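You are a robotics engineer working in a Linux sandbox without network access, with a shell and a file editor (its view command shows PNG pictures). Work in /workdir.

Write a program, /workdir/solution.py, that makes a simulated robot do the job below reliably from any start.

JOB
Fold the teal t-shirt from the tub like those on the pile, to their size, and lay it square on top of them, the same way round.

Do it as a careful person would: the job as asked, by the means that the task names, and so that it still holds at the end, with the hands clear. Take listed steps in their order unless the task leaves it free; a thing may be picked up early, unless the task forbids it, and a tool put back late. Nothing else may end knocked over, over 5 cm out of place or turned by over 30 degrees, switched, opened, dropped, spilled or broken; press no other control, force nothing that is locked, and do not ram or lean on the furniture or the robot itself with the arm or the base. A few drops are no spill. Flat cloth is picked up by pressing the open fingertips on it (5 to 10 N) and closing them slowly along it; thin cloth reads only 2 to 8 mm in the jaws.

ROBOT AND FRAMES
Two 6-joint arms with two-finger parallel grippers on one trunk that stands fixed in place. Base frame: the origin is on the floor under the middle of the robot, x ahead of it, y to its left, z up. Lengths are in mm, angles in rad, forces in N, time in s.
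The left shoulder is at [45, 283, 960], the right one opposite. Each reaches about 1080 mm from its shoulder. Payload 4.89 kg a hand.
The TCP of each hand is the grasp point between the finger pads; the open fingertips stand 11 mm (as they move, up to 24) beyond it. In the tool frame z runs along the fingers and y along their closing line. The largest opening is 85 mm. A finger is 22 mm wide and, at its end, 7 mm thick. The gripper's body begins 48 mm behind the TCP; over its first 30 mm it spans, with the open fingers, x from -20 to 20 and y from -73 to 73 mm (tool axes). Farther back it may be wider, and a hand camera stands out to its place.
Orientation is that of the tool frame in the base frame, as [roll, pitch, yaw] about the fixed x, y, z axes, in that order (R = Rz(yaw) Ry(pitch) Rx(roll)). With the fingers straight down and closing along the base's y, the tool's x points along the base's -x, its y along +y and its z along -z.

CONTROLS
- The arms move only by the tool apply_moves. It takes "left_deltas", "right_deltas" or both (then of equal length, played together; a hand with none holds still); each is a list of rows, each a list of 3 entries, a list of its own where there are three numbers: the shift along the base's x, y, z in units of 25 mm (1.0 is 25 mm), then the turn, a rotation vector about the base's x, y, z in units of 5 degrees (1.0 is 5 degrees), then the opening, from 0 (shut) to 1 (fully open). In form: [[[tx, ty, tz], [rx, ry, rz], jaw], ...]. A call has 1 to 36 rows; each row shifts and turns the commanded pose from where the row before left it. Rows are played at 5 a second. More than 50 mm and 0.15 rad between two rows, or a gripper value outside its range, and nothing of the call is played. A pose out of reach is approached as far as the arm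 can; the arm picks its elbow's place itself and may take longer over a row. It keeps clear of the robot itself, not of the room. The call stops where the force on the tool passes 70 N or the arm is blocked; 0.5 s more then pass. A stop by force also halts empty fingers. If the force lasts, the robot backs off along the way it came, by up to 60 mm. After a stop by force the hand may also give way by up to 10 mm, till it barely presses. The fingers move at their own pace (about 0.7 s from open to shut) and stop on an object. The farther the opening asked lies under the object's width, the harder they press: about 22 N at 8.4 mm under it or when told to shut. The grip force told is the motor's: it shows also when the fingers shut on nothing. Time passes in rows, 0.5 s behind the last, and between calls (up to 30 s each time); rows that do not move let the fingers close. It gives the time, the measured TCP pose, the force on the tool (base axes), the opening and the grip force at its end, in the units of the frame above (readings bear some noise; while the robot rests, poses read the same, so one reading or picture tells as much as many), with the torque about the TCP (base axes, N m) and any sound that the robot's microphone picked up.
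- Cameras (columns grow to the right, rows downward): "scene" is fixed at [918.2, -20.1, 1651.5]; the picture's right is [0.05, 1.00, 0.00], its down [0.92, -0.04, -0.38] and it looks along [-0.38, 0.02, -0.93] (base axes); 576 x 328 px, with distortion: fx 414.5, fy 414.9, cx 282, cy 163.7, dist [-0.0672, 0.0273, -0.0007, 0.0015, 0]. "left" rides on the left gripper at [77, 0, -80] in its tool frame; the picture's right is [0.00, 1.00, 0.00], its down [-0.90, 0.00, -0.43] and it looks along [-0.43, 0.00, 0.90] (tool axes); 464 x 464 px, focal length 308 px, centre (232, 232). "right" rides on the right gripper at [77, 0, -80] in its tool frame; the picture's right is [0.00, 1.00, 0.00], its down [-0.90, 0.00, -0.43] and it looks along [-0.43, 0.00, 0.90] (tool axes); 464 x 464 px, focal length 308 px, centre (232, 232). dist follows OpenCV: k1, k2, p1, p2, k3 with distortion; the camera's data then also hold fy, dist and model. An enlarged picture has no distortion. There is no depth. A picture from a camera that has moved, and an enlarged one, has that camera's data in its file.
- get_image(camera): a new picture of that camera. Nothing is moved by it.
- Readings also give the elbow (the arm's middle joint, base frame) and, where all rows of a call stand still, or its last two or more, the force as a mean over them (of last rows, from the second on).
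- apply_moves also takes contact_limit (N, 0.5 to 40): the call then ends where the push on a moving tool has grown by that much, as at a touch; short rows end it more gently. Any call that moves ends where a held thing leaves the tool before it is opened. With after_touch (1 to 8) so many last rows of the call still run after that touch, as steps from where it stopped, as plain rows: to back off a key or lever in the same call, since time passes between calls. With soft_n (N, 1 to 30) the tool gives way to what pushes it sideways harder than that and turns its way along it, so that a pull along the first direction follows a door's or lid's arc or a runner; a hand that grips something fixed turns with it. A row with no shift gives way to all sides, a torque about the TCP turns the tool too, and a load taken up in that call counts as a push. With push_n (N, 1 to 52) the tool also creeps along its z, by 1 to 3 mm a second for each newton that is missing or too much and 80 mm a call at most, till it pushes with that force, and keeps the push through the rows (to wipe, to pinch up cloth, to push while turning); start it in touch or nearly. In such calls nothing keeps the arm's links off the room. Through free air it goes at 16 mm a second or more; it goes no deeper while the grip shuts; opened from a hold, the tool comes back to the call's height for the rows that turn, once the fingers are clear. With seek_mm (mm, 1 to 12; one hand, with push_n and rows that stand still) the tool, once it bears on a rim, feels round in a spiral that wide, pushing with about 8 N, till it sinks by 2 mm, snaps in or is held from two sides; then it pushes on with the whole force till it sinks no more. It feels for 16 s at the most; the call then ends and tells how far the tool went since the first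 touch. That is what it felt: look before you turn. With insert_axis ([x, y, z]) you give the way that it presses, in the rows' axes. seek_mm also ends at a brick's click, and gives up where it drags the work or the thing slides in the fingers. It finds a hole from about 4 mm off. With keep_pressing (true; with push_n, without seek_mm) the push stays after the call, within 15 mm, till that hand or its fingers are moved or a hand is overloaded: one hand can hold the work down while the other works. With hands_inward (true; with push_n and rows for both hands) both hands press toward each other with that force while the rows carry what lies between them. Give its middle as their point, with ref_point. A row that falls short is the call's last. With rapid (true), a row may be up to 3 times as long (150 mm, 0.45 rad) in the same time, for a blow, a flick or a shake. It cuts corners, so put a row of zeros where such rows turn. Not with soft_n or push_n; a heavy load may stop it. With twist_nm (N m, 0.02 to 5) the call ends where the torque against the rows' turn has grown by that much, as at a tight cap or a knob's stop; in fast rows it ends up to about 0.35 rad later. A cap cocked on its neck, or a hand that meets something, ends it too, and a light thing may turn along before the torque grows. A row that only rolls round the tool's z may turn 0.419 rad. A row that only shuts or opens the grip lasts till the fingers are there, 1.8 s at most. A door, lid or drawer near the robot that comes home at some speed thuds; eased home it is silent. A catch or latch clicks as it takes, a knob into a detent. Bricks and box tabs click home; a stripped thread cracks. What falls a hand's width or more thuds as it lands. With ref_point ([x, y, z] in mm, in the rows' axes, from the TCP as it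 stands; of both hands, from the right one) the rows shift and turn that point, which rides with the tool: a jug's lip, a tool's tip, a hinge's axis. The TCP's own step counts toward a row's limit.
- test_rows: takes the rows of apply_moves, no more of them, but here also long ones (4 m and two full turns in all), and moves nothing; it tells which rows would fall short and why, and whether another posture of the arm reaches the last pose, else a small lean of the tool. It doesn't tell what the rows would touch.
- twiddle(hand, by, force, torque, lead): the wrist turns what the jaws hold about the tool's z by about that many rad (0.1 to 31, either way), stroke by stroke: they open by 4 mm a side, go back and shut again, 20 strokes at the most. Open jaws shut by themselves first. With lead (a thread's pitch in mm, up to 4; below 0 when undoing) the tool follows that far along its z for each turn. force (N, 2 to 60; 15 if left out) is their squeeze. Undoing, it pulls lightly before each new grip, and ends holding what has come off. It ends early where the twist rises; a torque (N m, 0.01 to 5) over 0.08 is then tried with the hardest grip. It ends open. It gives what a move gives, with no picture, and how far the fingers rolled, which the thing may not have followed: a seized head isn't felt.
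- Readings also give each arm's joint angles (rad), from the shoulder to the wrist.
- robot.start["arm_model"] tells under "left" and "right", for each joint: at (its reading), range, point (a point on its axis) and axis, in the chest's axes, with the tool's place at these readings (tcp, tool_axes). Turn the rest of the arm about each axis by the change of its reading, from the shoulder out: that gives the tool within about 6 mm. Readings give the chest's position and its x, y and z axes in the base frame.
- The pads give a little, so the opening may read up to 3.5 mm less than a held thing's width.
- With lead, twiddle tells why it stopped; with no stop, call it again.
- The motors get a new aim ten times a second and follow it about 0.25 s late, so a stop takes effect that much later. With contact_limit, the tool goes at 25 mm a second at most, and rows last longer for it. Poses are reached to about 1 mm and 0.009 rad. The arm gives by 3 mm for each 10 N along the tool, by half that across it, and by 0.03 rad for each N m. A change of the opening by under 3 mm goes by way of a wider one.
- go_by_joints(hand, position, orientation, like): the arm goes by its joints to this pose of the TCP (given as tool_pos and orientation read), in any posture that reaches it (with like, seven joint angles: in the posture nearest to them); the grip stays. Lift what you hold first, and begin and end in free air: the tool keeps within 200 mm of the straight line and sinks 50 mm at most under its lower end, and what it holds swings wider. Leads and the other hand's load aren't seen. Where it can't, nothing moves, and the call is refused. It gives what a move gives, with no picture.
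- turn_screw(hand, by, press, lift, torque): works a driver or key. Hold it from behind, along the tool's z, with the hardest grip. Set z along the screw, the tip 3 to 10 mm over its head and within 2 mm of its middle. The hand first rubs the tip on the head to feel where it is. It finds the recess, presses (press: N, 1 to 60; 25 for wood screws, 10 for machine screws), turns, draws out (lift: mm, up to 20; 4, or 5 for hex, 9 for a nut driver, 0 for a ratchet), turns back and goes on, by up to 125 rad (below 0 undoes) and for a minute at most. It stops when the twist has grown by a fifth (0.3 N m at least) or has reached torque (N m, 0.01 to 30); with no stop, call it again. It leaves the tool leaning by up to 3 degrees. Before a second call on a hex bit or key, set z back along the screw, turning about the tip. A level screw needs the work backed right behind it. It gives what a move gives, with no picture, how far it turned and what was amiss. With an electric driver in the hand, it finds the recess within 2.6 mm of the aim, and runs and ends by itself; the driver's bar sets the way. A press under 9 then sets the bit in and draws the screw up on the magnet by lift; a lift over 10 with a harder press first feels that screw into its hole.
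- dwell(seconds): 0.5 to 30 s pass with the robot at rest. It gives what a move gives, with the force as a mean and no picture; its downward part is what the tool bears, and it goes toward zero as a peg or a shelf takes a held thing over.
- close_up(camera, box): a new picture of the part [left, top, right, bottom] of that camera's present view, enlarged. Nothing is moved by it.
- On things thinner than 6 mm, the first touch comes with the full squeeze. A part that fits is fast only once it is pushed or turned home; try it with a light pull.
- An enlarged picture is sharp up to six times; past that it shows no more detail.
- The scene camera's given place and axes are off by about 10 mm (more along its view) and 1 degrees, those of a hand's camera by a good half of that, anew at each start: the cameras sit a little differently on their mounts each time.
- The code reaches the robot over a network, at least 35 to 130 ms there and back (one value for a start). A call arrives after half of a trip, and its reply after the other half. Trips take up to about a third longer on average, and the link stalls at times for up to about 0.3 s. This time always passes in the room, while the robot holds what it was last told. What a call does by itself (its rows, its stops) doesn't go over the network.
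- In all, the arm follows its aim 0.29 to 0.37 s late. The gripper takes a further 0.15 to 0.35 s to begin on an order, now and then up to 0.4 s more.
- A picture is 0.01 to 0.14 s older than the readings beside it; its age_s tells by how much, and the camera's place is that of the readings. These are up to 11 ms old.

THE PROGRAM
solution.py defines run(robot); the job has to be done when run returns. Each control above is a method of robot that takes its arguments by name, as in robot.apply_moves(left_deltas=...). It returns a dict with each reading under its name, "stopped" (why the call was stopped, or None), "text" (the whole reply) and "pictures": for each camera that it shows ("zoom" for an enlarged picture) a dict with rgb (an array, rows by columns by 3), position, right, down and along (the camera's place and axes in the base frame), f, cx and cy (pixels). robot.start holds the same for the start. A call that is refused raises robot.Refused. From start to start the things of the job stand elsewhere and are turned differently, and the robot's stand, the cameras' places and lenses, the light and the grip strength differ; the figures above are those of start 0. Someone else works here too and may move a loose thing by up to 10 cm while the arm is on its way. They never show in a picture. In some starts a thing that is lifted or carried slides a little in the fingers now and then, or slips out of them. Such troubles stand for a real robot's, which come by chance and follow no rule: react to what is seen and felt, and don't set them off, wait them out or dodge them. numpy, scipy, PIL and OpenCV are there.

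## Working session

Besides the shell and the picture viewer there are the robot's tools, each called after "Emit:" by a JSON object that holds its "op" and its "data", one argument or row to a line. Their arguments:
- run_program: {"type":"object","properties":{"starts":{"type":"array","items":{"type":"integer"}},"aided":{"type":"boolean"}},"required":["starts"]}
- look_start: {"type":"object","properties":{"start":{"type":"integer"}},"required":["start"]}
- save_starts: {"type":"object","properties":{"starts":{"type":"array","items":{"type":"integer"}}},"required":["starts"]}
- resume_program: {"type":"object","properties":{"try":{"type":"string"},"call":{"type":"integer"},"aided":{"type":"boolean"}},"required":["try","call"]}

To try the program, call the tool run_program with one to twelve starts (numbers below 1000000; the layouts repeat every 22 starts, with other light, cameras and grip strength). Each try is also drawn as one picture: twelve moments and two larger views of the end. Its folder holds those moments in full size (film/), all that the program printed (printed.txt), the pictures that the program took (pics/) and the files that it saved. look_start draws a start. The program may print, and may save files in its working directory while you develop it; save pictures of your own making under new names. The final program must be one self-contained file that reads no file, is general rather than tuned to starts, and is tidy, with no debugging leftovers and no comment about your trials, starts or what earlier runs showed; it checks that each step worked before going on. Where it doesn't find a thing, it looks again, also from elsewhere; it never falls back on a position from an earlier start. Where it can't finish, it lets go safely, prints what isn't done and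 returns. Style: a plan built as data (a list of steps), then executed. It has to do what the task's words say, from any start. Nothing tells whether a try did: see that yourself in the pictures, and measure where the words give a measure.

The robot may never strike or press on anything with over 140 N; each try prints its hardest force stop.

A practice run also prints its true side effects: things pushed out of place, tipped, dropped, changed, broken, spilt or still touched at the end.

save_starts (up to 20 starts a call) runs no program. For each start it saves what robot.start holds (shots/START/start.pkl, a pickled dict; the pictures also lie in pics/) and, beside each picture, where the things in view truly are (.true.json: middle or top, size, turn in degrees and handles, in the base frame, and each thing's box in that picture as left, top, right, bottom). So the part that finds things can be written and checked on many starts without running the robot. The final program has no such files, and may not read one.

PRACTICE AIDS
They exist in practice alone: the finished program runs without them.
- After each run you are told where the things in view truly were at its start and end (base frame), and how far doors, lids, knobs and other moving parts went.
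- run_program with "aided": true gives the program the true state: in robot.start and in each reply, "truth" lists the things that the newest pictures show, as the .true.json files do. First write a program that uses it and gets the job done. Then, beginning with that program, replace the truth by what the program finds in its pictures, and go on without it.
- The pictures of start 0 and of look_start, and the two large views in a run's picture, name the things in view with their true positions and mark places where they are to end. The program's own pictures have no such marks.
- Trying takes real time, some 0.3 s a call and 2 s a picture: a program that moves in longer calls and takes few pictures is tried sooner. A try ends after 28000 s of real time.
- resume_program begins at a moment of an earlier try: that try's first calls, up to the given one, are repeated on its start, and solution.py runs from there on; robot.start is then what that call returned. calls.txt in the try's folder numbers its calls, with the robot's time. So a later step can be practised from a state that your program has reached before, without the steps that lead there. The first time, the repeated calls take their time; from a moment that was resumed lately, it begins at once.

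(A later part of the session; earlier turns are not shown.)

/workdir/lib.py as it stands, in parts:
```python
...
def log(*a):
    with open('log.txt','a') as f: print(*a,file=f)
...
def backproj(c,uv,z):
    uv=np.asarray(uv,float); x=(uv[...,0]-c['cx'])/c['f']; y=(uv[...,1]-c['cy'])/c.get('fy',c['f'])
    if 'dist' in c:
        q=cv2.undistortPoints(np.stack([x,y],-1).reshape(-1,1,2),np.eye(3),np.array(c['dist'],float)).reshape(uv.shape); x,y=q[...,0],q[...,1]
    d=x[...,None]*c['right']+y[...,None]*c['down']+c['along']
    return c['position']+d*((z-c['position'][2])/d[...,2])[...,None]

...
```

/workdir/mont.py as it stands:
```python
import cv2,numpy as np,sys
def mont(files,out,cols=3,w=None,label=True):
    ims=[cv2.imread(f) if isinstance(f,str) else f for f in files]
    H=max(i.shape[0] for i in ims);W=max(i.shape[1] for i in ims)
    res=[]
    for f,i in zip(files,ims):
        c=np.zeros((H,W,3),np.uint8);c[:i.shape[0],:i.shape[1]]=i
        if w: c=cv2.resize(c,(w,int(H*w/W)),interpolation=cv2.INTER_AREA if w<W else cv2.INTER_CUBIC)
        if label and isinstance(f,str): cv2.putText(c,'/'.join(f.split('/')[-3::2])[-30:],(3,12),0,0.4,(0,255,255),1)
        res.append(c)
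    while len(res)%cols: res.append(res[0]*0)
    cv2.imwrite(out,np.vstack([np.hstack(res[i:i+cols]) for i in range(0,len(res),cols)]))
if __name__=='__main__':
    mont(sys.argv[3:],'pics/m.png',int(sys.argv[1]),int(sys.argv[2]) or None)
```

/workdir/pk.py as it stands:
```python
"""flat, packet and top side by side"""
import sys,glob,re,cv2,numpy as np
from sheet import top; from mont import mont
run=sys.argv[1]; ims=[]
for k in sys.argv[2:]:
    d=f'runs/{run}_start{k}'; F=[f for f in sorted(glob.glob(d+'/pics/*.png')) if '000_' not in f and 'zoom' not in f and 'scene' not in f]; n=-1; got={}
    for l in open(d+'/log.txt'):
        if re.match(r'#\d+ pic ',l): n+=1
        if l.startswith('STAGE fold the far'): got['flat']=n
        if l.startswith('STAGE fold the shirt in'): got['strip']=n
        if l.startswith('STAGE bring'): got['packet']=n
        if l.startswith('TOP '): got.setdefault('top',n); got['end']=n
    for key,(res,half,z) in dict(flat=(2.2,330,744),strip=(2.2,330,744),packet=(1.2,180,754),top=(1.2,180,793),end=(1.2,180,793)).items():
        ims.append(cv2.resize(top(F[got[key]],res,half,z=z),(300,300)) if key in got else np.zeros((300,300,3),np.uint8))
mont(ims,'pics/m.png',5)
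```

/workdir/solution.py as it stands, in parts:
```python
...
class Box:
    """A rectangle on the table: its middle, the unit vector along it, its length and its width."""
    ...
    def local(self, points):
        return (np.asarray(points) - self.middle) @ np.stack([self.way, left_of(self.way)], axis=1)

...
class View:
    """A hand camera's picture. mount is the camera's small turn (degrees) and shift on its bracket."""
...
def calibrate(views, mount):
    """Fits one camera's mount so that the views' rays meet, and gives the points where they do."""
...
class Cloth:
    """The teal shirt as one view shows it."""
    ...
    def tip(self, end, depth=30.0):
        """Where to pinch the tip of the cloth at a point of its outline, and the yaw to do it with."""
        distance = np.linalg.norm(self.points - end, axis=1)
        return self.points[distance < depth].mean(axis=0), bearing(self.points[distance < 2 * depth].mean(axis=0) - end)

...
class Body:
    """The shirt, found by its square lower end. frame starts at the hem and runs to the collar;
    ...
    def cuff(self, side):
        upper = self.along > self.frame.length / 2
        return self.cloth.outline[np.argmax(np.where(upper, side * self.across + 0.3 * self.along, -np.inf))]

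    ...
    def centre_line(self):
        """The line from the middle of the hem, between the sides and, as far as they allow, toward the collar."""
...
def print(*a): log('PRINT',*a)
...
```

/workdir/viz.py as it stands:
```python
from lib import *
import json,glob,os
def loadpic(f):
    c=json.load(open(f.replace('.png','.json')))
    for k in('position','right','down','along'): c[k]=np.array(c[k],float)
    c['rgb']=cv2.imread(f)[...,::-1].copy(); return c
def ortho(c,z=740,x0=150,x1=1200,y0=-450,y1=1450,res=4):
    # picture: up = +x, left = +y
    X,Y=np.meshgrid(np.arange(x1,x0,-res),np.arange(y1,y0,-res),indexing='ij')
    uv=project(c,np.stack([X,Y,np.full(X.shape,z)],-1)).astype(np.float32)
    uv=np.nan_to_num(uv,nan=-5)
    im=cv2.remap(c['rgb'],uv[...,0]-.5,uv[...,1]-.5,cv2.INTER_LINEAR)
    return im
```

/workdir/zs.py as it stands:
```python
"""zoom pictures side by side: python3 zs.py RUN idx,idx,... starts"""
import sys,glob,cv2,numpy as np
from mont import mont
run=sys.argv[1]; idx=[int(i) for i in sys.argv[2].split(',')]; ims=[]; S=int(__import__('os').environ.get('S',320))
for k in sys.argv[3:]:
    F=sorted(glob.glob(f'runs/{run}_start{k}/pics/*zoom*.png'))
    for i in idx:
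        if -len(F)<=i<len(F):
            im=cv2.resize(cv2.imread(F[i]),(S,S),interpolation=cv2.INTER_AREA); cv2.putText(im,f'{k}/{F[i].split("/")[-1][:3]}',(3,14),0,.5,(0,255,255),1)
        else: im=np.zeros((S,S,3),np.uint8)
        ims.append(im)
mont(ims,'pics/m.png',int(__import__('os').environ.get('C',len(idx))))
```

```bash
cd /workdir; for k in 41 42 43 44 45 47 49 52 34 35 51 53; do echo == $k; grep "^PILE\|^SLIDE" runs/024_start$k/log.txt | cut -c1-200; done
```

```text
== 41
PILE [381,683] way -13.5 229x204 [('red', [382.0, 684.0, 771.0], -104.0, [215.0, 244.0, 21.0]), ('yel', [391.0, 682.0, 750.0], -106.0, [215.0, 244.0, 21.0])]
SLIDE to [440,400] way 17.1 229x204
PILE [441,394] way 15.2 228x203 [('red', [441.0, 395.0, 771.0], -74.0, [215.0, 244.0, 21.0]), ('yel', [451.0, 406.0, 750.0], -77.0, [215.0, 244.0, 21.0])]
PILE [444,399] way 16.4 228x203 [('red', [441.0, 395.0, 771.0], -74.0, [215.0, 244.0, 21.0])]
PILE [444,399] way 16.4 228x203 [('red', [441.0, 395.0, 771.0], -74.0, [215.0, 244.0, 21.0])]
SLIDE to [381,683] way -13.5 229x204
PILE [383,698] way -8.5 228x203 [('red', [376.0, 691.0, 771.0], -99.0, [215.0, 244.0, 21.0])]
== 42
PILE [453,738] way 11.8 229x204 [('red', [454.0, 739.0, 771.0], -78.0, [215.0, 244.0, 21.0]), ('yel', [464.0, 751.0, 750.0], -80.0, [215.0, 244.0, 21.0])]
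SLIDE to [440,430] way -12.0 229x204
PILE [438,424] way -13.4 229x204 [('red', [439.0, 425.0, 771.0], -103.0, [215.0, 244.0, 21.0]), ('yel', [447.0, 420.0, 750.0], -106.0, [215.0, 244.0, 21.0])]
PILE [442,428] way -13.3 229x204 [('red', [439.0, 425.0, 771.0], -103.0, [215.0, 244.0, 21.0]), ('yel', [447.0, 420.0, 750.0], -106.0, [215.0, 244.0, 21.0])]
PILE [442,428] way -13.4 229x204 [('red', [439.0, 425.0, 771.0], -103.0, [215.0, 244.0, 21.0]), ('yel', [447.0, 420.0, 750.0], -106.0, [215.0, 244.0, 21.0])]
SLIDE to [453,738] way 11.8 229x204
PILE [445,746] way 15.4 229x204 [('red', [443.0, 742.0, 771.0], -75.0, [215.0, 244.0, 21.0]), ('yel', [453.0, 747.0, 750.0], -76.0, [215.0, 244.0, 21.0])]
== 43
PILE [610,923] way -6.6 227x203 [('red', [611.0, 923.0, 771.0], -96.0, [215.0, 244.0, 21.0]), ('yel', [620.0, 921.0, 750.0], -99.0, [215.0, 244.0, 21.0])]
SLIDE to [490,480] way -12.0 227x203
PILE [488,473] way -14.6 227x202 [('red', [490.0, 474.0, 771.0], -105.0, [215.0, 244.0, 21.0]), ('yel', [498.0, 468.0, 750.0], -107.0, [215.0, 244.0, 21.0])]
PILE [492,479] way -11.3 227x202 [('red', [489.0, 474.0, 771.0], -105.0, [215.0, 244.0, 21.0])]
PILE [492,479] way -11.3 227x202 [('red', [489.0, 474.0, 771.0], -105.0, [215.0, 244.0, 21.0])]
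SLIDE to [610,923] way -6.6 227x203
PILE [603,937] way -1.1 227x202 [('red', [601.0, 930.0, 771.0], -93.0, [215.0, 244.0, 21.0])]
== 44
PILE [474,824] way 3.0 228x204 [('red', [474.0, 824.0, 771.0], -86.0, [215.0, 244.0, 21.0]), ('yel', [485.0, 831.0, 750.0], -89.0, [215.0, 244.0, 21.0])]
SLIDE to [440,490] way -12.0 228x204
PILE [433,486] way -14.1 227x203 [('red', [433.0, 487.0, 771.0], -104.0, [215.0, 244.0, 21.0]), ('yel', [442.0, 482.0, 750.0], -106.0, [215.0, 244.0, 21.0])]
PILE [432,481] way -17.0 227x203 [('red', [433.0, 487.0, 771.0], -104.0, [215.0, 244.0, 21.0]), ('yel', [442.0, 482.0, 750.0], -106.0, [215.0, 244.0, 21.0])]
PILE [432,481] way -17.0 227x203 [('red', [433.0, 487.0, 771.0], -104.0, [215.0, 244.0, 21.0]), ('yel', [442.0, 482.0, 750.0], -106.0, [215.0, 244.0, 21.0])]
SLIDE to [474,824] way 3.0 228x204
PILE [473,825] way 3.4 227x203 [('red', [472.0, 828.0, 771.0], -83.0, [215.0, 244.0, 21.0]), ('yel', [482.0, 832.0, 750.0], -84.0, [215.0, 244.0, 21.0])]
== 45
PILE [491,838] way 28.1 230x204 [('red', [490.0, 837.0, 771.0], -61.0, [215.0, 244.0, 21.0]), ('yel', [496.0, 846.0, 750.0], -64.0, [215.0, 244.0, 21.0])]
SLIDE to [440,450] way -23.2 230x204
PILE [432,447] way -25.5 228x204 [('red', [432.0, 448.0, 771.0], -115.0, [215.0, 244.0, 21.0]), ('yel', [440.0, 449.0, 750.0], -118.0, [215.0, 244.0, 21.0])]
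PILE [432,446] way -26.1 228x204 [('red', [432.0, 448.0, 771.0], -115.0, [215.0, 244.0, 21.0]), ('yel', [440.0, 449.0, 750.0], -118.0, [215.0, 244.0, 21.0])]
PILE [433,446] way -26.1 228x204 [('red', [432.0, 448.0, 771.0], -115.0, [215.0, 244.0, 21.0]), ('yel', [440.0, 449.0, 750.0], -118.0, [215.0, 244.0, 21.0])]
SLIDE to [491,838] way 28.1 230x204
PILE [484,842] way 30.1 228x204 [('red', [483.0, 839.0, 771.0], -59.0, [215.0, 244.0, 21.0]), ('yel', [490.0, 841.0, 750.0], -60.0, [215.0, 244.0, 21.0])]
== 47
PILE [464,770] way 20.1 229x203 [('red', [463.0, 771.0, 771.0], -69.0, [215.0, 244.0, 21.0]), ('yel', [471.0, 782.0, 750.0], -72.0, [215.0, 244.0, 21.0])]
SLIDE to [440,420] way -12.0 229x203
PILE [431,413] way -14.3 225x202 [('red', [431.0, 414.0, 771.0], -104.0, [215.0, 244.0, 21.0]), ('yel', [441.0, 410.0, 750.0], -107.0, [215.0, 244.0, 21.0])]
PILE [430,410] way -15.3 225x202 [('red', [431.0, 414.0, 771.0], -104.0, [215.0, 244.0, 21.0]), ('yel', [441.0, 410.0, 750.0], -107.0, [215.0, 244.0, 21.0])]
PILE [430,410] way -15.3 225x202 [('red', [431.0, 414.0, 771.0], -104.0, [215.0, 244.0, 21.0]), ('yel', [441.0, 410.0, 750.0], -107.0, [215.0, 244.0, 21.0])]
SLIDE to [464,770] way 20.1 229x203
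PILE [455,771] way 22.1 225x202 [('red', [453.0, 774.0, 771.0], -66.0, [215.0, 244.0, 21.0]), ('yel', [463.0, 776.0, 750.0], -68.0, [215.0, 244.0, 21.0])]
== 49
PILE [509,954] way -11.1 229x205 [('red', [510.0, 954.0, 771.0], -101.0, [215.0, 244.0, 21.0]), ('yel', [519.0, 951.0, 750.0], -103.0, [215.0, 244.0, 21.0])]
SLIDE to [440,470] way -12.0 229x205
PILE [439,466] way -14.7 228x203 [('red', [439.0, 467.0, 771.0], -105.0, [215.0, 244.0, 21.0]), ('yel', [449.0, 462.0, 750.0], -107.0, [215.0, 244.0, 21.0])]
PILE [441,463] way -10.4 228x203 [('red', [439.0, 467.0, 771.0], -105.0, [215.0, 244.0, 21.0]), ('yel', [448.0, 462.0, 750.0], -107.0, [215.0, 244.0, 21.0])]
PILE [441,463] way -10.8 228x203 [('red', [439.0, 467.0, 771.0], -105.0, [215.0, 244.0, 21.0]), ('yel', [448.0, 462.0, 750.0], -107.0, [215.0, 244.0, 21.0])]
SLIDE to [509,954] way -11.1 229x205
PILE [503,963] way -7.0 228x203 [('red', [498.0, 960.0, 771.0], -99.0, [215.0, 244.0, 21.0]), ('yel', [507.0, 951.0, 750.0], -99.0, [215.0, 244.0, 21.0])]
== 52
PILE [434,1131] way -6.8 227x203 [('red', [434.0, 1131.0, 771.0], -97.0, [215.0, 244.0, 21.0]), ('yel', [443.0, 1128.0, 750.0], -99.0, [215.0, 244.0, 21.0])]
SLIDE to [440,560] way -12.0 227x203
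PILE [434,555] way -15.2 227x202 [('red', [435.0, 556.0, 771.0], -105.0, [215.0, 244.0, 21.0]), ('yel', [444.0, 550.0, 750.0], -107.0, [215.0, 244.0, 21.0])]
PILE [436,557] way -16.9 227x202 [('red', [435.0, 556.0, 771.0], -105.0, [215.0, 244.0, 21.0]), ('yel', [444.0, 550.0, 750.0], -107.0, [215.0, 244.0, 21.0])]
PILE [436,558] way -16.8 227x202 [('red', [435.0, 556.0, 771.0], -105.0, [215.0, 244.0, 21.0]), ('yel', [444.0, 550.0, 750.0], -107.0, [215.0, 244.0, 21.0])]
SLIDE to [434,1131] way -6.8 227x203
PILE [438,1141] way -5.4 227x202 [('red', [435.0, 1136.0, 771.0], -93.0, [215.0, 244.0, 21.0]), ('yel', [442.0, 1132.0, 750.0], -94.0, [215.0, 244.0, 21.0])]
== 34
PILE [492,1128] way -12.8 228x204 [('red', [494.0, 1128.0, 771.0], -102.0, [215.0, 244.0, 21.0]), ('yel', [503.0, 1125.0, 750.0], -105.0, [215.0, 244.0, 21.0])]
SLIDE to [440,570] way -12.0 228x204
PILE [437,566] way -15.0 227x203 [('red', [438.0, 567.0, 771.0], -105.0, [215.0, 244.0, 21.0]), ('yel', [447.0, 561.0, 750.0], -107.0, [215.0, 244.0, 21.0])]
PILE [437,570] way -15.2 227x203 [('red', [438.0, 567.0, 771.0], -105.0, [215.0, 244.0, 21.0]), ('yel', [447.0, 561.0, 750.0], -107.0, [215.0, 244.0, 21.0])]
PILE [437,570] way -15.2 227x203 [('red', [438.0, 567.0, 771.0], -105.0, [215.0, 244.0, 21.0]), ('yel', [447.0, 561.0, 750.0], -107.0, [215.0, 244.0, 21.0])]
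SLIDE to [492,1128] way -12.8 228x204
PILE [493,1133] way -10.8 227x203 [('red', [493.0, 1132.0, 771.0], -100.0, [215.0, 244.0, 21.0]), ('yel', [499.0, 1124.0, 750.0], -100.0, [215.0, 244.0, 21.0])]
== 35
PILE [583,838] way 16.8 229x204 [('red', [583.0, 839.0, 771.0], -73.0, [215.0, 244.0, 21.0]), ('yel', [592.0, 852.0, 750.0], -76.0, [215.0, 244.0, 21.0])]
SLIDE to [490,470] way -25.1 229x204
PILE [483,468] way -27.0 228x203 [('red', [484.0, 467.0, 771.0], -117.0, [215.0, 244.0, 21.0]), ('yel', [491.0, 469.0, 750.0], -119.0, [215.0, 244.0, 21.0])]
PILE [484,467] way -27.5 228x203 [('yel', [491.0, 469.0, 750.0], -119.0, [215.0, 244.0, 21.0])]
PILE [484,466] way -27.5 228x203 [('yel', [491.0, 469.0, 750.0], -119.0, [215.0, 244.0, 21.0])]
SLIDE to [583,838] way 16.8 229x204
PILE [574,844] way 19.6 228x203 [('yel', [581.0, 846.0, 750.0], -72.0, [215.0, 244.0, 21.0])]
== 51
PILE [517,1122] way 9.3 227x203 [('red', [520.0, 1122.0, 771.0], -80.0, [215.0, 244.0, 21.0]), ('yel', [531.0, 1135.0, 750.0], -83.0, [215.0, 244.0, 21.0])]
SLIDE to [490,560] way -12.0 227x203
PILE [487,553] way -14.3 227x202 [('red', [490.0, 554.0, 771.0], -104.0, [215.0, 244.0, 21.0]), ('yel', [498.0, 548.0, 750.0], -106.0, [215.0, 244.0, 21.0])]
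PILE [486,560] way -12.9 227x202 [('red', [490.0, 554.0, 771.0], -104.0, [215.0, 244.0, 21.0]), ('yel', [498.0, 548.0, 750.0], -106.0, [215.0, 244.0, 21.0])]
PILE [486,562] way -13.0 227x202 [('red', [490.0, 554.0, 771.0], -104.0, [215.0, 244.0, 21.0]), ('yel', [498.0, 548.0, 750.0], -106.0, [215.0, 244.0, 21.0])]
SLIDE to [517,1122] way 9.3 227x203
PILE [509,1126] way 14.0 227x202 [('red', [514.0, 1126.0, 771.0], -77.0, [215.0, 244.0, 21.0]), ('yel', [523.0, 1132.0, 750.0], -78.0, [215.0, 244.0, 21.0])]
== 53
PILE [558,1018] way 7.8 226x203 [('red', [558.0, 1018.0, 771.0], -82.0, [215.0, 244.0, 21.0]), ('yel', [570.0, 1029.0, 750.0], -84.0, [215.0, 244.0, 21.0])]
SLIDE to [495,400] way -12.0 226x203
PILE [488,397] way -14.9 227x201 [('red', [488.0, 398.0, 771.0], -105.0, [215.0, 244.0, 21.0]), ('yel', [498.0, 392.0, 750.0], -107.0, [215.0, 244.0, 21.0])]
PILE [497,396] way -6.2 227x201 [('red', [488.0, 398.0, 771.0], -105.0, [215.0, 244.0, 21.0]), ('yel', [498.0, 392.0, 750.0], -107.0, [215.0, 244.0, 21.0])]
PILE [496,395] way -6.0 227x201 [('red', [488.0, 398.0, 771.0], -105.0, [215.0, 244.0, 21.0]), ('yel', [498.0, 392.0, 750.0], -107.0, [215.0, 244.0, 21.0])]
SLIDE to [558,1018] way 7.8 226x203
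PILE [540,1025] way 16.4 227x201 [('red', [532.0, 1021.0, 771.0], -81.0, [215.0, 244.0, 21.0]), ('yel', [546.0, 1027.0, 750.0], -81.0, [215.0, 244.0, 21.0])]
```

```bash
cd /workdir; grep -h "push_n.*passed" runs/02[1-4]_start*/log.txt | cut -c1-130; grep -l "push_n.*passed" runs/0*_start*/log.txt; echo; grep -h -B3 "passed" runs/024_start43/log.txt | cut -c1-150 | head; ls runs/024_start42; grep -n "^77\b\|^76\b" runs/024_start42/calls.txt | cut -c1-900
```

```text
#77 t=184.6 real=2169 n=7 push_n l=[327,192,765] F=[-6,1,14] w=10.8 r=[441,-112,768] F=[0,0,3] w=10.8 stopped in row 5 (left hand)
#77 t=206.2 real=2404 n=7 push_n l=[408,328,766] F=[-1,0,1] w=20.0 r=[529,17,766] F=[0,1,3] w=20.5 stopped in row 4 (left hand): t
#86 t=215.8 real=2511 n=7 push_n l=[424,409,766] F=[0,0,2] w=4.7 r=[539,111,768] F=[-1,0,2] w=4.2 stopped in row 6 (left hand): th
runs/024_start42/log.txt
runs/024_start43/log.txt
runs/024_start53/log.txt

FLAT 15:-86/158 60:-89/162 120:-93/165 180:-98/165 240:-98/162 300:-98/233 360:-101/226 410:-102/140
#75 t=198.3 real=2328 n=8 l=[408,321,820] F=[0,-1,0] w=42.3 r=[536,17,815] F=[-1,-1,0] w=43.1  ([[764,36,758],[533,4,742],[398,334,741],[591,372,760],
#76 t=199.7 real=2336 n=3 l=[407,328,771] F=[0,0,0] w=42.3 r=[526,16,768] F=[0,0,0] w=43.1  ([[764,36,758],[533,4,745],[398,334,741],[591,372,760],[64
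#77 t=206.2 real=2404 n=7 push_n l=[408,328,766] F=[-1,0,1] w=20.0 r=[529,17,766] F=[0,1,3] w=20.5 stopped in row 4 (left hand): the force on the tool
calls.txt
film
film.png
log.txt
pics
printed.txt
solution.py
76:76 181.1 s apply_moves
77:77 184.6 s apply_moves
```

```bash
cd /workdir; grep -h "push_n.*passed" runs/024_start*/log.txt | cut -c100-520; grep -h "passed" runs/02[0-3]_start*/log.txt runs/01*_start*/log.txt | cut -c1-110 | head -20; for k in 41 42 43 44 45 47 49 52 34 35 51 53; do grep -A5 "STAGE fold the near" runs/024_start$k/log.txt | grep -B1 push_n | cut -c1-125 | sed "s/^/$k /"; done
```

```text
.8 stopped in row 5 (left hand): the force on the tool passed i stops so far: 1, the hardest at 70 N stopped in row 5 (left hand): the force on the tool passed its limit at 70 N (the readings are from after the stop); the commanded pose is now the mea ([[639,-114,758],[460,-116,742],[324,194,748],[562,204,765],[561,331,742]],774,0.7)
stopped in row 4 (left hand): the force on the tool passed i stops so far: 1, the hardest at 70 N stopped in row 4 (left hand): the force on the tool passed its limit at 70 N (the readings are from after the stop); the commanded pose is now the mea ([[768,37,758],[537,10,746],[398,330,744],[591,372,760],[644,469,742]],776,0.68)
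topped in row 6 (left hand): the force on the tool passed i stops so far: 1, the hardest at 70 N stopped in row 6 (left hand): the force on the tool passed its limit at 70 N (the readings are from after the stop); the commanded pose is now the mea ([[696,112,749],[550,111,741],[426,409,742],[627,439,750],[649,553,742]],783,0.65)
#80 t=187.6 real=3675 n=6 l=[619,463,829] F=[0,2,2] w=0.0 r=[690,123,796] F=[1,0,-1] w=31.3 stopped in row 5 (
PRINT Could not fold the far side in: stopped in row 5 (right hand): the force on the tool passed its limit at
#112 t=301.7 real=3629 n=17 l=[396,479,765] F=[-1,-1,3] w=86.1 stopped in row 12 (left hand): the force on the
#124 t=319.5 real=3696 n=11 l=[394,592,764] F=[0,-1,2] w=85.9 stopped in row 10 (left hand): the force on the 
#123 t=320.3 real=3773 n=33 l=[510,497,765] F=[-2,-1,3] w=86.3 stopped in row 13 (left hand): the force on the
#135 t=339.4 real=3836 n=25 l=[548,633,764] F=[0,-2,4] w=86.4 stopped in row 11 (left hand): the force on the 
#147 t=359.4 real=3924 n=19 l=[536,940,767] F=[1,0,1] w=85.9 stopped in row 17 (left hand): the force on the t
#121 t=292.4 real=3617 n=20 l=[492,635,762] F=[2,-1,2] w=85.3 stopped in row 16 (left hand): the force on the 
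#112 t=284.9 real=3422 n=19 l=[468,558,764] F=[-1,0,4] w=86.4 stopped in row 13 (left hand): the force on the 
#37 t=70.3 real=98 n=25 l=[543,676,764] F=[1,-1,5] w=85.9 stopped in row 23 (left hand): the force on the tool
#37 t=69.8 real=94 n=17 l=[384,487,763] F=[-2,-1,0] w=85.7 stopped in row 13 (left hand): the force on the too
#37 t=68.9 real=97 n=30 l=[499,470,764] F=[0,-1,3] w=85.9 stopped in row 11 (left hand): the force on the tool
41 #167 t=477.3 real=4686 n=3 l=[324,59,772] F=[0,0,0] w=42.3 r=[451,-238,768] F=[0,0,1] w=42.3  ([[661,-253,746],[454,-256,749]
41 #168 t=490.8 real=4764 n=7 push_n l=[326,58,766] F=[-3,0,7] w=3.3 r=[453,-238,768] F=[-1,2,8] w=4.0  ([[663,-254,746],[458,-2
42 #76 t=181.1 real=2130 n=3 l=[326,192,773] F=[-1,0,-1] w=42.8 r=[439,-113,769] F=[-1,0,0] w=43.3  ([[632,-112,758],[459,-118,7
42 #77 t=184.6 real=2169 n=7 push_n l=[327,192,765] F=[-6,1,14] w=10.8 r=[441,-112,768] F=[0,0,3] w=10.8 stopped in row 5 (left 
43 #76 t=199.7 real=2336 n=3 l=[407,328,771] F=[0,0,0] w=42.3 r=[526,16,768] F=[0,0,0] w=43.1  ([[764,36,758],[533,4,745],[398,3
43 #77 t=206.2 real=2404 n=7 push_n l=[408,328,766] F=[-1,0,1] w=20.0 r=[529,17,766] F=[0,1,3] w=20.5 stopped in row 4 (left han
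44 #85 t=222.7 real=2517 n=3 l=[341,293,772] F=[0,0,0] w=42.5 r=[440,-41,768] F=[0,0,1] w=43.2  ([[638,-22,763],[440,-53,742],[3
44 #86 t=231.5 real=2670 n=7 push_n l=[341,293,767] F=[1,-1,6] w=3.4 r=[442,-40,768] F=[1,0,9] w=2.5  ([[645,-24,763],[447,-46,7
44 --
44 #155 t=430.9 real=4264 n=3 l=[338,269,774] F=[0,-1,1] w=42.4 r=[454,-47,767] F=[0,0,-1] w=42.6  ([[649,-9,758],[459,-60,742],
44 #156 t=443.7 real=4334 n=7 push_n l=[338,269,767] F=[0,0,4] w=4.0 r=[456,-48,766] F=[1,-2,8] w=3.6  ([[649,-10,758],[463,-47,
45 #96 t=240.2 real=2787 n=3 l=[323,230,774] F=[0,0,-1] w=42.5 r=[452,-89,768] F=[-1,0,0] w=42.7  ([[642,-92,760],[471,-89,743],
45 #97 t=248.9 real=2901 n=7 push_n l=[323,229,766] F=[-2,-1,9] w=3.5 r=[453,-89,767] F=[1,1,4] w=3.3  ([[644,-93,760],[474,-87,
47 #76 t=194.4 real=2394 n=3 l=[340,188,772] F=[0,0,0] w=43.4 r=[432,-127,771] F=[0,0,0] w=42.6  ([[668,-120,762],[434,-140,743]
47 #77 t=207.6 real=2569 n=7 push_n l=[341,187,766] F=[0,0,7] w=4.4 r=[436,-127,767] F=[1,2,8] w=3.0  ([[671,-120,762],[439,-127
49 #85 t=221.5 real=2745 n=3 l=[336,386,775] F=[0,0,0] w=42.4 r=[436,117,768] F=[0,0,1] w=42.4  ([[673,125,757],[440,106,743],[3
49 #86 t=235.9 real=2924 n=7 push_n l=[335,386,767] F=[1,1,7] w=3.6 r=[438,119,767] F=[0,1,8] w=2.7  ([[683,124,757],[444,119,74
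52 #76 t=186.8 real=2221 n=3 l=[363,516,773] F=[0,0,0] w=42.7 r=[466,209,769] F=[-1,1,0] w=42.5  ([[664,238,746],[469,196,744],[
52 #77 t=195.2 real=2339 n=7 push_n l=[363,516,767] F=[-1,0,6] w=3.4 r=[470,210,766] F=[0,2,7] w=3.7  ([[672,236,746],[474,210,7
52 --
52 #157 t=444.5 real=4430 n=3 l=[372,522,773] F=[1,0,1] w=42.3 r=[447,241,768] F=[0,0,0] w=42.9  ([[631,213,777],[481,220,742],[
52 #158 t=453.4 real=4508 n=7 push_n l=[373,523,766] F=[-2,0,13] w=3.3 r=[449,241,766] F=[-1,-1,6] w=3.7  ([[633,210,775],[480,2
34 #103 t=278.9 real=3165 n=3 l=[364,522,774] F=[0,-1,1] w=42.2 r=[461,210,768] F=[0,1,0] w=42.8  ([[641,199,777],[490,205,742],
34 #104 t=288.3 real=3279 n=7 push_n l=[363,522,767] F=[0,0,3] w=2.9 r=[464,212,768] F=[-2,0,10] w=3.2  ([[643,199,777],[492,211
35 #76 t=179.4 real=2195 n=3 l=[413,251,773] F=[0,-1,0] w=42.2 r=[536,-22,769] F=[0,1,0] w=42.5  ([[732,-9,748],[543,-38,745],[4
35 #77 t=196.5 real=2407 n=7 push_n l=[415,251,766] F=[-1,1,9] w=3.9 r=[538,-21,767] F=[0,-1,7] w=3.6  ([[739,-11,748],[546,-21,
51 #114 t=310.8 real=3419 n=3 l=[406,562,772] F=[0,0,0] w=43.3 r=[494,231,767] F=[1,1,0] w=42.6  ([[711,227,758],[501,217,742],[
51 #115 t=319.7 real=3509 n=7 push_n l=[407,562,766] F=[-1,0,6] w=3.4 r=[496,230,766] F=[-1,0,6] w=3.9  ([[711,227,758],[507,230
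53 #85 t=212.1 real=2468 n=3 l=[422,408,772] F=[1,0,-1] w=42.7 r=[535,110,770] F=[1,0,0] w=42.7  ([[694,115,750],[545,99,743],[4
53 #86 t=215.8 real=2511 n=7 push_n l=[424,409,766] F=[0,0,2] w=4.7 r=[539,111,768] F=[-1,0,2] w=4.2 stopped in row 6 (left hand
```

```bash
cd /workdir; cat t_line.py; cat sheet.py | head -40; python3 pk.py 023 22 23 24 26 28 31 ; ls runs | grep 023
```

```text
import sys,glob,re,importlib.util,numpy as np
from viz import loadpic
import lib
sp=importlib.util.spec_from_file_location('s','solution.py'); S=importlib.util.module_from_spec(sp); sp.loader.exec_module(S)
for d in sorted(glob.glob('runs/02[13]_start*')):
    F=[f for f in sorted(glob.glob(d+'/pics/*.png')) if '000_' not in f and 'zoom' not in f and 'scene' not in f]; n=-1; tr=None
    for l in open(d+'/log.txt'):
        if re.match(r'#\d+ pic ',l): n+=1
        m=re.search(r'\((\[\[.*\]\]),',l)
        if m: tr=np.array(eval(m.group(1)))[:,:2]
        if l.startswith('STAGE fold the far'):
            p=loadpic(F[n]); v=S.View(p,np.zeros(6)); near=lib.backproj(p,np.array([232,153.]),744)[:2]
            b=S.Body(S.Cloth(v,near,744.)); c=b.centre_line(); true=S.bearing(tr[4]-tr[:2].mean(axis=0))
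            e=[b.edge(s,(40,240))[0] for s in(1,-1)]
            sh=[]
            for s in(1,-1):
                al,ac=S.Box(c.middle,e[0].way+e[1].way).local(b.cloth.outline).T
                sh.append(al[abs(ac-s*100)<4].max())
            print(d[5:].ljust(12),'true %.1f'%true,'collar %+.1f'%(S.bearing(c.way)-true),'near %+.1f far %+.1f'%tuple(S.bearing(x.way)-true for x in e),'mean %+.1f'%(S.bearing(e[0].way+e[1].way)-true),'hem %+.1f'%(S.bearing(b.corner(1)-b.corner(-1))-90-true),'shoulders',np.round(sh),'len %.0f'%b.frame.length); break
"""rows of top-down charts: python3 sheet.py RUN first count starts..."""
import sys,glob,pickle,numpy as np,cv2
from viz import loadpic,ortho
from mont import mont
def top(f,res=2.6,half=390,mid=None,z=744):
    c=loadpic(f)
    if mid is None:
        import lib; mid=lib.backproj(c,np.array([232,153.]),z)
    im=ortho(c,z,mid[0]-half,mid[0]+half-.01,mid[1]-half,mid[1]+half-.01,res)[...,::-1].copy()
    cv2.putText(im,f.split('_start')[1].replace('/pics','')[:-4],(3,12),0,.45,(0,255,255),1); return im
if __name__=='__main__':
    run,a,n=sys.argv[1],int(sys.argv[2]),int(sys.argv[3]); ims=[]
    for k in sys.argv[4:]:
        F=[f for f in sorted(glob.glob(f'runs/{run}_start{k}/pics/*.png')) if '000_' not in f and 'scene' not in f and 'zoom' not in f][a:][:n]
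        r=[top(f) for f in F]; ims+=r+[np.zeros((300,300,3),np.uint8)]*(n-len(r))
    mont(ims,'pics/m.png',n)
023_start24
023_start26
023_start28
023_start29
023_start31
023_start32
023_start33
023_start36
023_start37
023_start38
023_start39
023_start40Traceback (most recent call last):
  File "/workdir/pk.py", line 7, in <module>
    for l in open(d+'/log.txt'):
             ~~~~^^^^^^^^^^^^^^
FileNotFoundError: [Errno 2] No such file or directory: 'runs/023_start22/log.txt'
```

```bash
cd /workdir; python3 pk.py 023 24 26 28 31 36 37; cat > t_crease.py <<'EOF'
"""where the creases come to lie against the true centre line"""
import sys,glob,re,importlib.util,numpy as np
from viz import loadpic
import lib
sp=importlib.util.spec_from_file_location('s','solution.py'); S=importlib.util.module_from_spec(sp); sp.loader.exec_module(S); S.log=lambda *a:None
def prof(c,line,at=(15,120,240,360,400)):
    al,ac=line.local(c.outline).T
    return ' '.join(f"{ac[abs(al-a)<4].min():4.0f}/{ac[abs(al-a)<4].max():3.0f}" if (abs(al-a)<4).any() else '   -/  -' for a in at)
for d in [d for r in sys.argv[1:] for d in sorted(glob.glob(f'runs/{r}_start*'))]:
    F=[f for f in sorted(glob.glob(d+'/pics/*.png')) if '000_' not in f and 'zoom' not in f and 'scene' not in f]; n=-1; tr=None
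    views=[S.View(loadpic(f),None) for f in F[:7]]; m=np.zeros(6)
    for v in views: v.mount=m
    S.calibrate(views,m)
    def cloth(n,z):
        p=loadpic(F[n]); return S.Cloth(S.View(p,m),lib.backproj(p,np.array([232,153.]),z)[:2],z)
    for l in open(d+'/log.txt'):
        if re.match(r'#\d+ pic ',l): n+=1
        g=re.search(r'\((\[\[.*\]\]),',l)
        if g: tr=np.array(eval(g.group(1)))[:,:2]
        if l.startswith('STAGE fold the far'):
            b=S.Body(cloth(n,744.)); c=b.centre_line(); t0=tr; hem=tr[:2].mean(axis=0); T=S.Box(hem,tr[4]-hem)
            loc=T.local(tr); cf=[T.local(b.cloth.tip(b.cuff(s))[0]) for s in(1,-1)]
            print(d[5:].ljust(12),'line at hem %+.0f neck %+.0f'%(-c.local(hem)[1],-c.local(tr[4])[1]),'len %.0f'%loc[4,0],'cuffs',np.round(loc[2:4]).astype(int).tolist(),'picks',np.round(cf).astype(int).tolist(),'flat',prof(b.cloth,T))
        if l.startswith('STAGE fold the near'):
            T1=S.Box(hem,tr[4]-hem); print('   far  neck moved',np.round(T.local(tr[4])-loc[4]).astype(int),prof(cloth(n,746.),T1),'cuffs',np.round(T1.local(tr[2:4])).astype(int).tolist())
        if l.startswith('STAGE fold the shirt in half'):
            T1=S.Box(hem,tr[4]-hem); print('   near neck moved',np.round(T.local(tr[4])-loc[4]).astype(int),prof(cloth(n,746.),T1),'cuffs',np.round(T1.local(tr[2:4])).astype(int).tolist())
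EOF
python3 t_crease.py 023 024 2>&1 | grep -v "^ *near" | cut -c1-200
```

```text
023_start24  line at hem -5 neck -29 len 427 cuffs [[306, 240], [307, -213]] picks [[298, 227], [327, -239]] flat -175/162 -185/165 -196/160 -231/188 -166/119
   far  neck moved [ 3 -9]  -93/170 -113/167 -124/161 -136/186 -136/122 cuffs [[302, 241], [332, -21]]
023_start26  line at hem -4 neck -3 len 454 cuffs [[322, 223], [340, -197]] picks [[324, 235], [359, -219]] flat -172/164 -178/171 -179/173 -235/224 -213/188
   far  neck moved [ 4 -5]  -68/159  -90/167  -94/170  -95/222  -96/186 cuffs [[322, 222], [360, 26]]
023_start28  line at hem +2 neck -10 len 450 cuffs [[350, 255], [329, -212]] picks [[348, 246], [343, -216]] flat -156/163 -169/177 -176/177 -224/258 -145/202
   far  neck moved [ 1 -6]  -62/164  -83/178  -94/177  -98/256  -96/199 cuffs [[351, 254], [335, 9]]
023_start29  line at hem -11 neck -3 len 430 cuffs [[336, 253], [372, -202]] picks [[337, 244], [362, -221]] flat -153/137 -170/152 -181/163 -233/244 -124/183
   far  neck moved [ 14 -10]  -91/138  -91/155  -78/165  -67/232  -60/168 cuffs [[326, 255], [318, 82]]
023_start31  line at hem -1 neck -8 len 454 cuffs [[344, 259], [364, -208]] picks [[335, 245], [364, -222]] flat -156/155 -169/165 -181/171 -239/233 -192/174
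   far  neck moved [ 5 -4]  -57/152  -97/164 -104/171 -107/241 -106/180 cuffs [[349, 259], [380, -2]]
023_start32  line at hem -8 neck -24 len 432 cuffs [[302, 235], [331, -234]] picks [[297, 229], [348, -244]] flat -175/161 -188/162 -194/160 -253/182 -177/109
   far  neck moved [4 0]  -59/161  -99/161 -118/158 -125/183 -123/114 cuffs [[303, 233], [359, 16]]
023_start33  line at hem +5 neck -0 len 423 cuffs [[349, 246], [336, -215]] picks [[349, 242], [334, -214]] flat -159/169 -168/181 -177/179 -149/250  -83/206
   far  neck moved [19 -9]  -74/171  -80/183  -74/182  -63/253  -53/198 cuffs [[343, 254], [306, 71]]
023_start36  line at hem -8 neck -15 len 435 cuffs [[310, 245], [342, -261]] picks [[306, 238], [343, -260]] flat -175/162 -185/166 -187/166 -262/203 -176/144
   far  neck moved [ 5 -8]  -75/162  -92/166 -103/166 -109/206 -111/154 cuffs [[312, 242], [356, 38]]
023_start37  line at hem -5 neck -20 len 456 cuffs [[337, 254], [377, -238]] picks [[337, 243], [370, -238]] flat -163/148 -175/162 -185/161 -246/244 -185/189
   far  neck moved [-1 -3]  -86/149 -109/163 -117/163 -123/240 -122/186 cuffs [[336, 254], [366, -1]]
023_start38  line at hem +0 neck +1 len 446 cuffs [[343, 258], [319, -208]] picks [[336, 249], [339, -227]] flat -170/167 -178/170 -181/171 -232/242 -162/182
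   far  neck moved [ 1 -6]  -65/168  -88/172  -97/170 -105/241 -102/181 cuffs [[342, 258], [342, 39]]
023_start39  line at hem -5 neck -14 len 434 cuffs [[319, 248], [331, -226]] picks [[312, 235], [341, -241]] flat -164/159 -183/165 -185/165 -244/201 -190/125
   far  neck moved [ 3 -3]  -89/159 -106/167 -105/165 -114/202 -119/126 cuffs [[317, 248], [367, 21]]
023_start40  line at hem -5 neck -17 len 435 cuffs [[309, 248], [342, -227]] picks [[302, 238], [357, -243]] flat -172/158 -190/158 -193/159 -258/194 -210/134
   far  neck moved [4 1]  -74/157  -98/158 -109/157 -112/193 -112/135 cuffs [[310, 245], [377, 31]]
024_start34  line at hem +8 neck -15 len 442 cuffs [[339, 263], [379, -227]] picks [[331, 254], [368, -232]] flat -153/157 -164/166 -176/162 -242/241 -164/179
   far  neck moved [ -5 -16]  -49/155  -83/165  -92/166 -106/228 -108/166 cuffs [[332, 262], [374, 41]]
024_start35  line at hem -10 neck -21 len 433 cuffs [[304, 248], [322, -234]] picks [[298, 233], [331, -249]] flat -166/144 -184/152 -196/154 -231/181 -191/117
   far  neck moved [1 1]  -59/143  -95/151 -115/155 -127/179 -126/117 cuffs [[304, 247], [340, 4]]
024_start41  line at hem -16 neck -19 len 447 cuffs [[314, 253], [353, -216]] picks [[312, 242], [344, -232]] flat -171/134 -178/141 -184/189 -239/212 -188/147
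   far  neck moved [ -4 -10] -112/134 -112/144 -115/195 -116/210 -116/142 cuffs [[315, 256], [366, 11]]
024_start42  line at hem -0 neck -9 len 441 cuffs [[336, 254], [309, -223]] picks [[331, 246], [313, -226]] flat -159/159 -180/171 -184/172 -200/235 -147/172
   far  neck moved [ 2 -7]  -77/169  -90/174  -99/172 -107/234 -109/171 cuffs [[334, 255], [316, 12]]
024_start43  line at hem +4 neck -7 len 449 cuffs [[351, 261], [347, -247]] picks [[341, 250], [351, -249]] flat -162/170 -173/176 -177/173 -259/250 -172/174
   far  neck moved [ 4 -3]  -73/169  -80/174  -89/172  -92/245  -95/176 cuffs [[349, 261], [363, 65]]
024_start44  line at hem -9 neck -1 len 454 cuffs [[347, 255], [351, -252]] picks [[336, 243], [356, -249]] flat -166/151 -181/160 -184/167 -264/241 -218/192
   far  neck moved [ 1 -6]  -84/153 -100/162  -99/167 -100/241  -97/193 cuffs [[347, 255], [345, 22]]
024_start44  line at hem -8 neck -6 len 444 cuffs [[335, 247], [307, -217]] picks [[332, 240], [319, -227]] flat -178/160 -185/163 -185/163 -210/231 -161/168
   far  neck moved [ 5 -8] -104/163 -109/162 -113/162 -116/225 -113/168 cuffs [[332, 247], [319, 7]]
024_start45  line at hem +0 neck -8 len 434 cuffs [[351, 262], [326, -225]] picks [[339, 248], [333, -241]] flat -152/152 -175/169 -182/170 -225/243 -172/175
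   far  neck moved [ 3 -3]  -52/151  -91/168  -97/170 -103/238 -109/175 cuffs [[349, 262], [355, 47]]
024_start47  line at hem -14 neck -7 len 446 cuffs [[312, 229], [342, -233]] picks [[312, 234], [342, -250]] flat -175/152 -188/159 -192/163 -257/211 -174/161
   far  neck moved [  5 -13] -105/157 -113/159 -111/165 -114/217 -111/169 cuffs [[317, 230], [344, 4]]
024_start49  line at hem -2 neck -26 len 423 cuffs [[315, 250], [336, -241]] picks [[305, 237], [345, -255]] flat -169/166 -184/162 -193/157 -257/187 -158/101
   far  neck moved [3 6]  -71/166  -96/160 -116/154 -122/188 -121/ 99 cuffs [[318, 246], [376, 26]]
024_start51  line at hem +1 neck +2 len 448 cuffs [[346, 259], [384, -249]] picks [[344, 254], [372, -237]] flat -173/173 -174/172 -175/169 -245/261 -154/200
   far  neck moved [ 1 -2]  -60/164  -76/166  -90/164  -96/246  -99/187 cuffs [[339, 255], [369, 11]]
024_start52  line at hem -7 neck -19 len 441 cuffs [[326, 249], [357, -269]] picks [[316, 239], [357, -264]] flat -167/153 -187/157 -192/194 -281/201 -221/135
   far  neck moved [  9 -11]  -57/150  -76/153  -92/188  -99/202 -100/145 cuffs [[328, 245], [361, -3]]
024_start52  line at hem +8 neck -12 len 425 cuffs [[314, 261], [373, -175]] picks [[306, 247], [369, -209]] flat -151/161 -162/152 -175/205 -221/207 -115/147
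   far  neck moved [ 0 -1]  -59/161  -87/155 -110/205 -120/200 -105/141 cuffs [[313, 257], [365, -2]]
024_start53  line at hem -14 neck -7 len 440 cuffs [[309, 241], [323, -234]] picks [[314, 234], [331, -247]] flat -172/137 -186/143 -192/152 -209/200 -145/135
   far  neck moved [ 2 -3] -101/135 -113/138 -112/146 -106/188 -101/132 cuffs [[304, 237], [328, 28]]
```

View /workdir/pics/m.png

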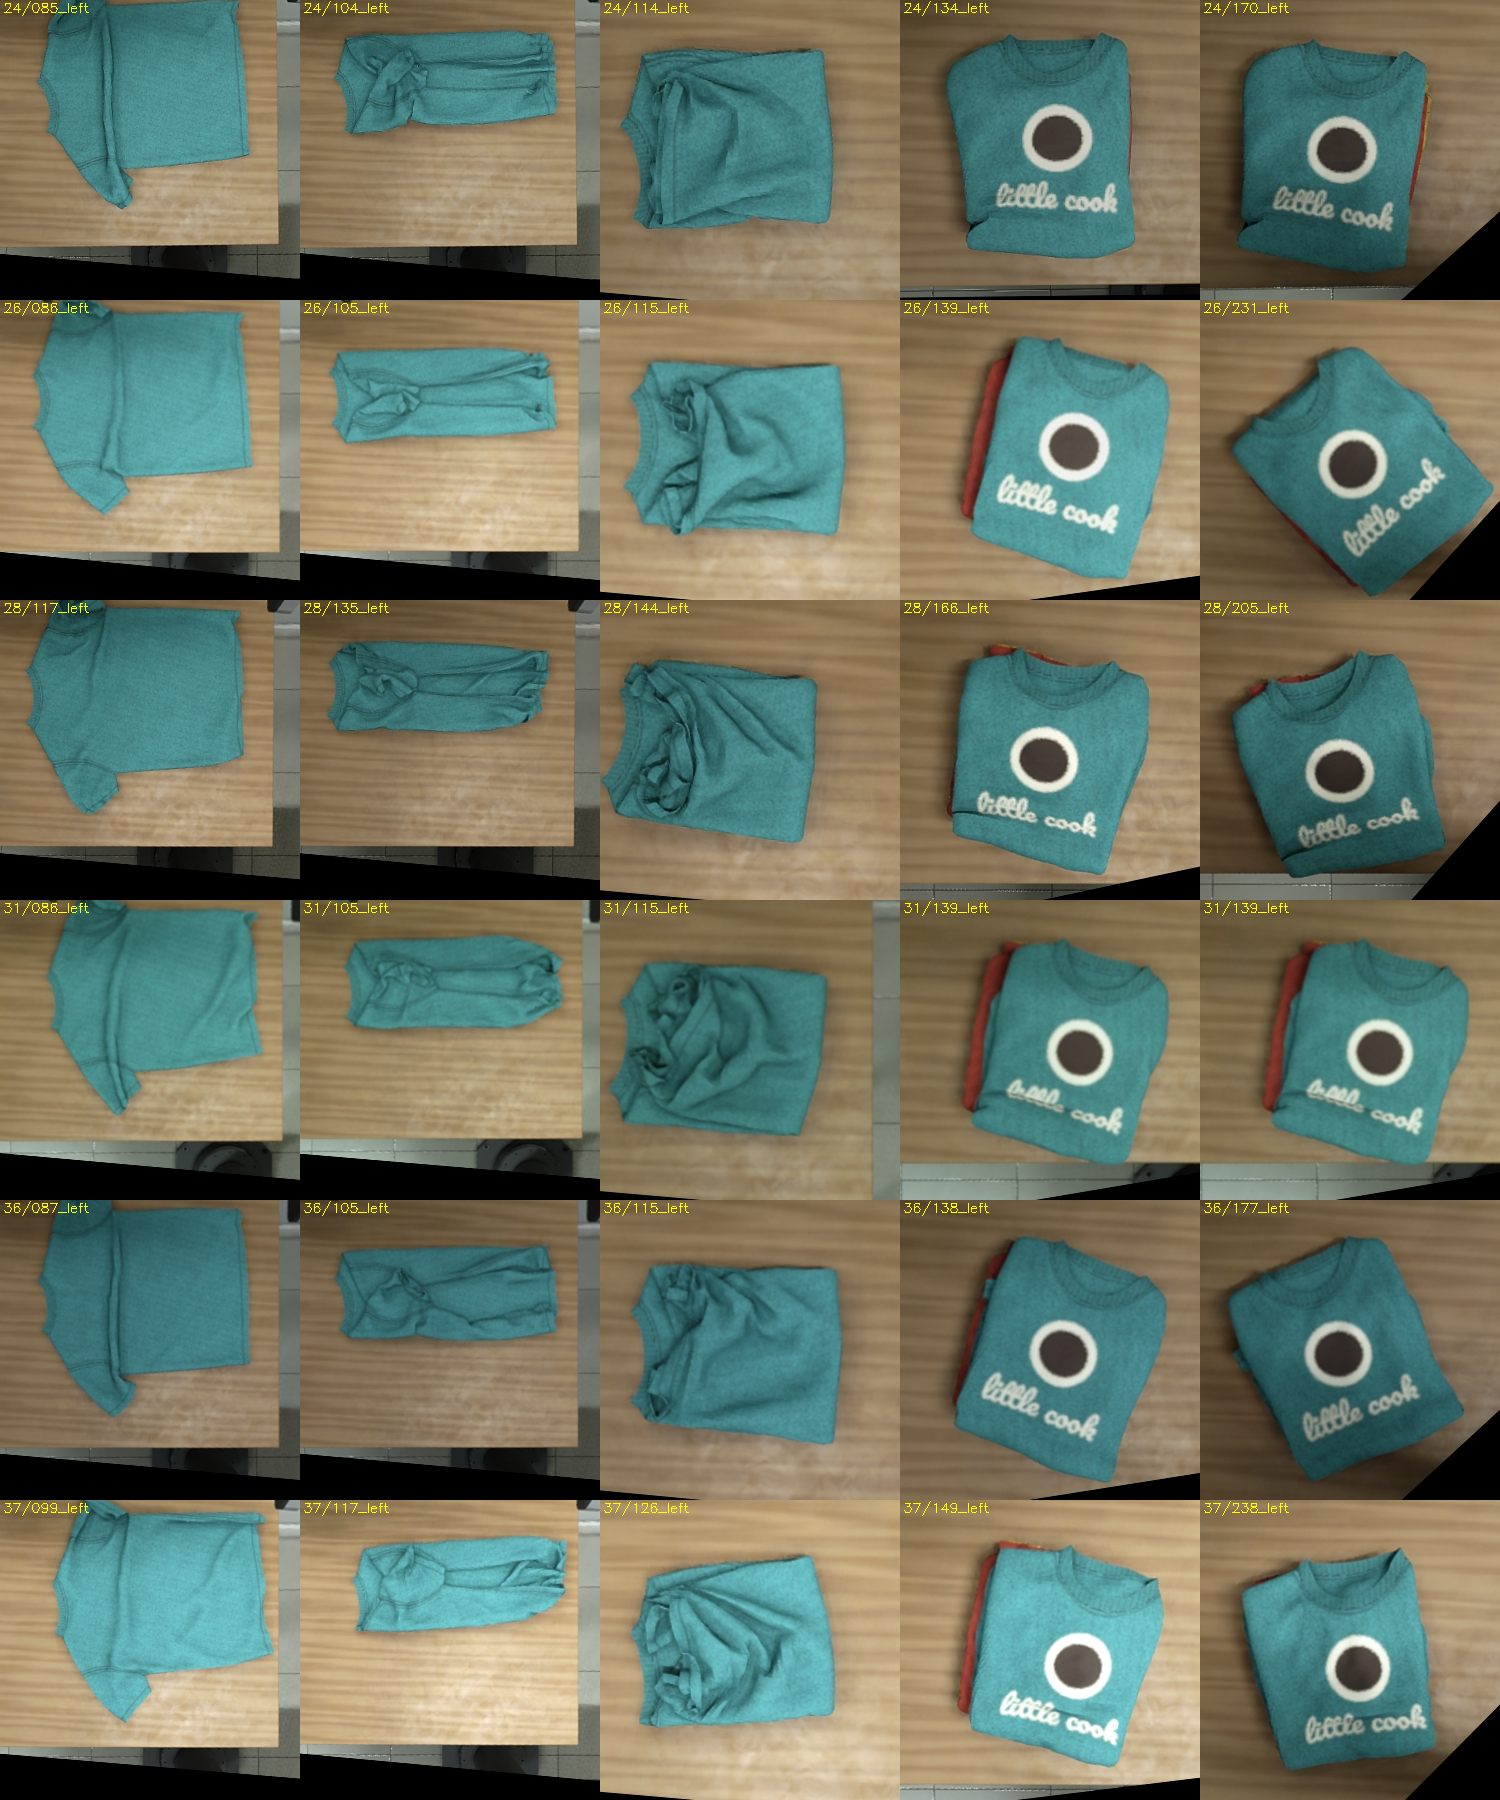

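```bash
cd /workdir; cat > t_hem.py <<'EOF'
import sys,glob,re,numpy as np
def fr(m,deg,P):
    a=np.radians(deg); R=np.array([[np.cos(a),-np.sin(a)],[np.sin(a),np.cos(a)]]); return np.round((P[:,:2]-m)@R).astype(int)
for d in [d for r in sys.argv[1:] for d in sorted(glob.glob(f'runs/{r}_start*'))]:
    pk=None;done=False
    for l in open(d+'/log.txt'):
        g=re.search(r'\((\[\[.*\]\]),',l)
        if g: tr=np.array(eval(g.group(1)))
        g=re.match(r'PACKET \[(-?\d+),(-?\d+)\] way ([-\d.]+) (\S+)',l)
        if g:
            pk=fr(np.array([float(g[1]),float(g[2])]),float(g[3]),tr); sz=g[4]; done=False; o=np.r_[np.argsort(-pk[:2,1]),2+np.argsort(-pk[2:4,1]),4]
        g=re.match(r'TOP \[(-?\d+),(-?\d+)\] way ([-\d.]+) (\S+) out (\d+) extent \[(.*?)\]',l)
        if g and not done and pk is not None:
            done=True; t=fr(np.array([float(g[1]),float(g[2])]),float(g[3]),tr)*[1,-1]
            print(d[5:].ljust(12),sz,'hem n/f',pk[o[0]],pk[o[1]],'neck',pk[4],'->',g[4],g[6],'hem',t[o[0]],t[o[1]],'neck',t[4])
EOF
python3 t_hem.py 023 024; S=400 C=4 python3 zs.py 024 -3,-2 43 49 53 42
```

```text
024_start34  215x199 hem n/f [76 36] [121 -62] neck [107   9] -> 231x194 251. 212. hem [67 40] [ 80 -79] neck [117  21]
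024_start35  221x214 hem n/f [97 45] [ 97 -77] neck [113  27] -> 238x227 246. 240. hem [57 68] [ 74 -96] neck [127  19]
024_start41  213x207 hem n/f [96 68] [115 -29] neck [106   8] -> 229x215 243. 224. hem [74 84] [100 -63] neck [117   8]
024_start42  221x201 hem n/f [114  50] [ 97 -30] neck [112   5] -> 234x217 243. 228. hem [75 72] [ 72 -68] neck [121  15]
024_start43  224x208 hem n/f [118  39] [114 -84] neck [116  -9] -> 235x215 252. 238. hem [50 82] [ 90 -79] neck [122 -19]
024_start44  229x196 hem n/f [86 11] [100 -16] neck [116   9] -> 245x206 255. 214. hem [74 42] [ 73 -29] neck [125  12]
024_start45  213x201 hem n/f [80 27] [103 -80] neck [107   9] -> 220x209 233. 224. hem [94 63] [ 75 -98] neck [109  21]
024_start47  230x195 hem n/f [94  9] [ 97 -59] neck [118  14] -> 244x204 253. 218. hem [82 36] [ 69 -67] neck [125  19]
024_start49  218x198 hem n/f [104  60] [110 -78] neck [105  23] -> 238x216 255. 239. hem [ 69 111] [ 81 -81] neck [125 -10]
024_start51  226x210 hem n/f [106  26] [101 -87] neck [111  -3] -> 242x210 259. 221. hem [60 67] [  67 -100] neck [124  -4]
024_start52  217x206 hem n/f [122  59] [103 -46] neck [101  36] -> 238x211 254. 221. hem [65 73] [ 71 -76] neck [122  36]
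024_start53  222x206 hem n/f [81 56] [117  20] neck [111 -20] -> 236x219 256. 238. hem [ 52 119] [117 -34] neck [124 -18]
```

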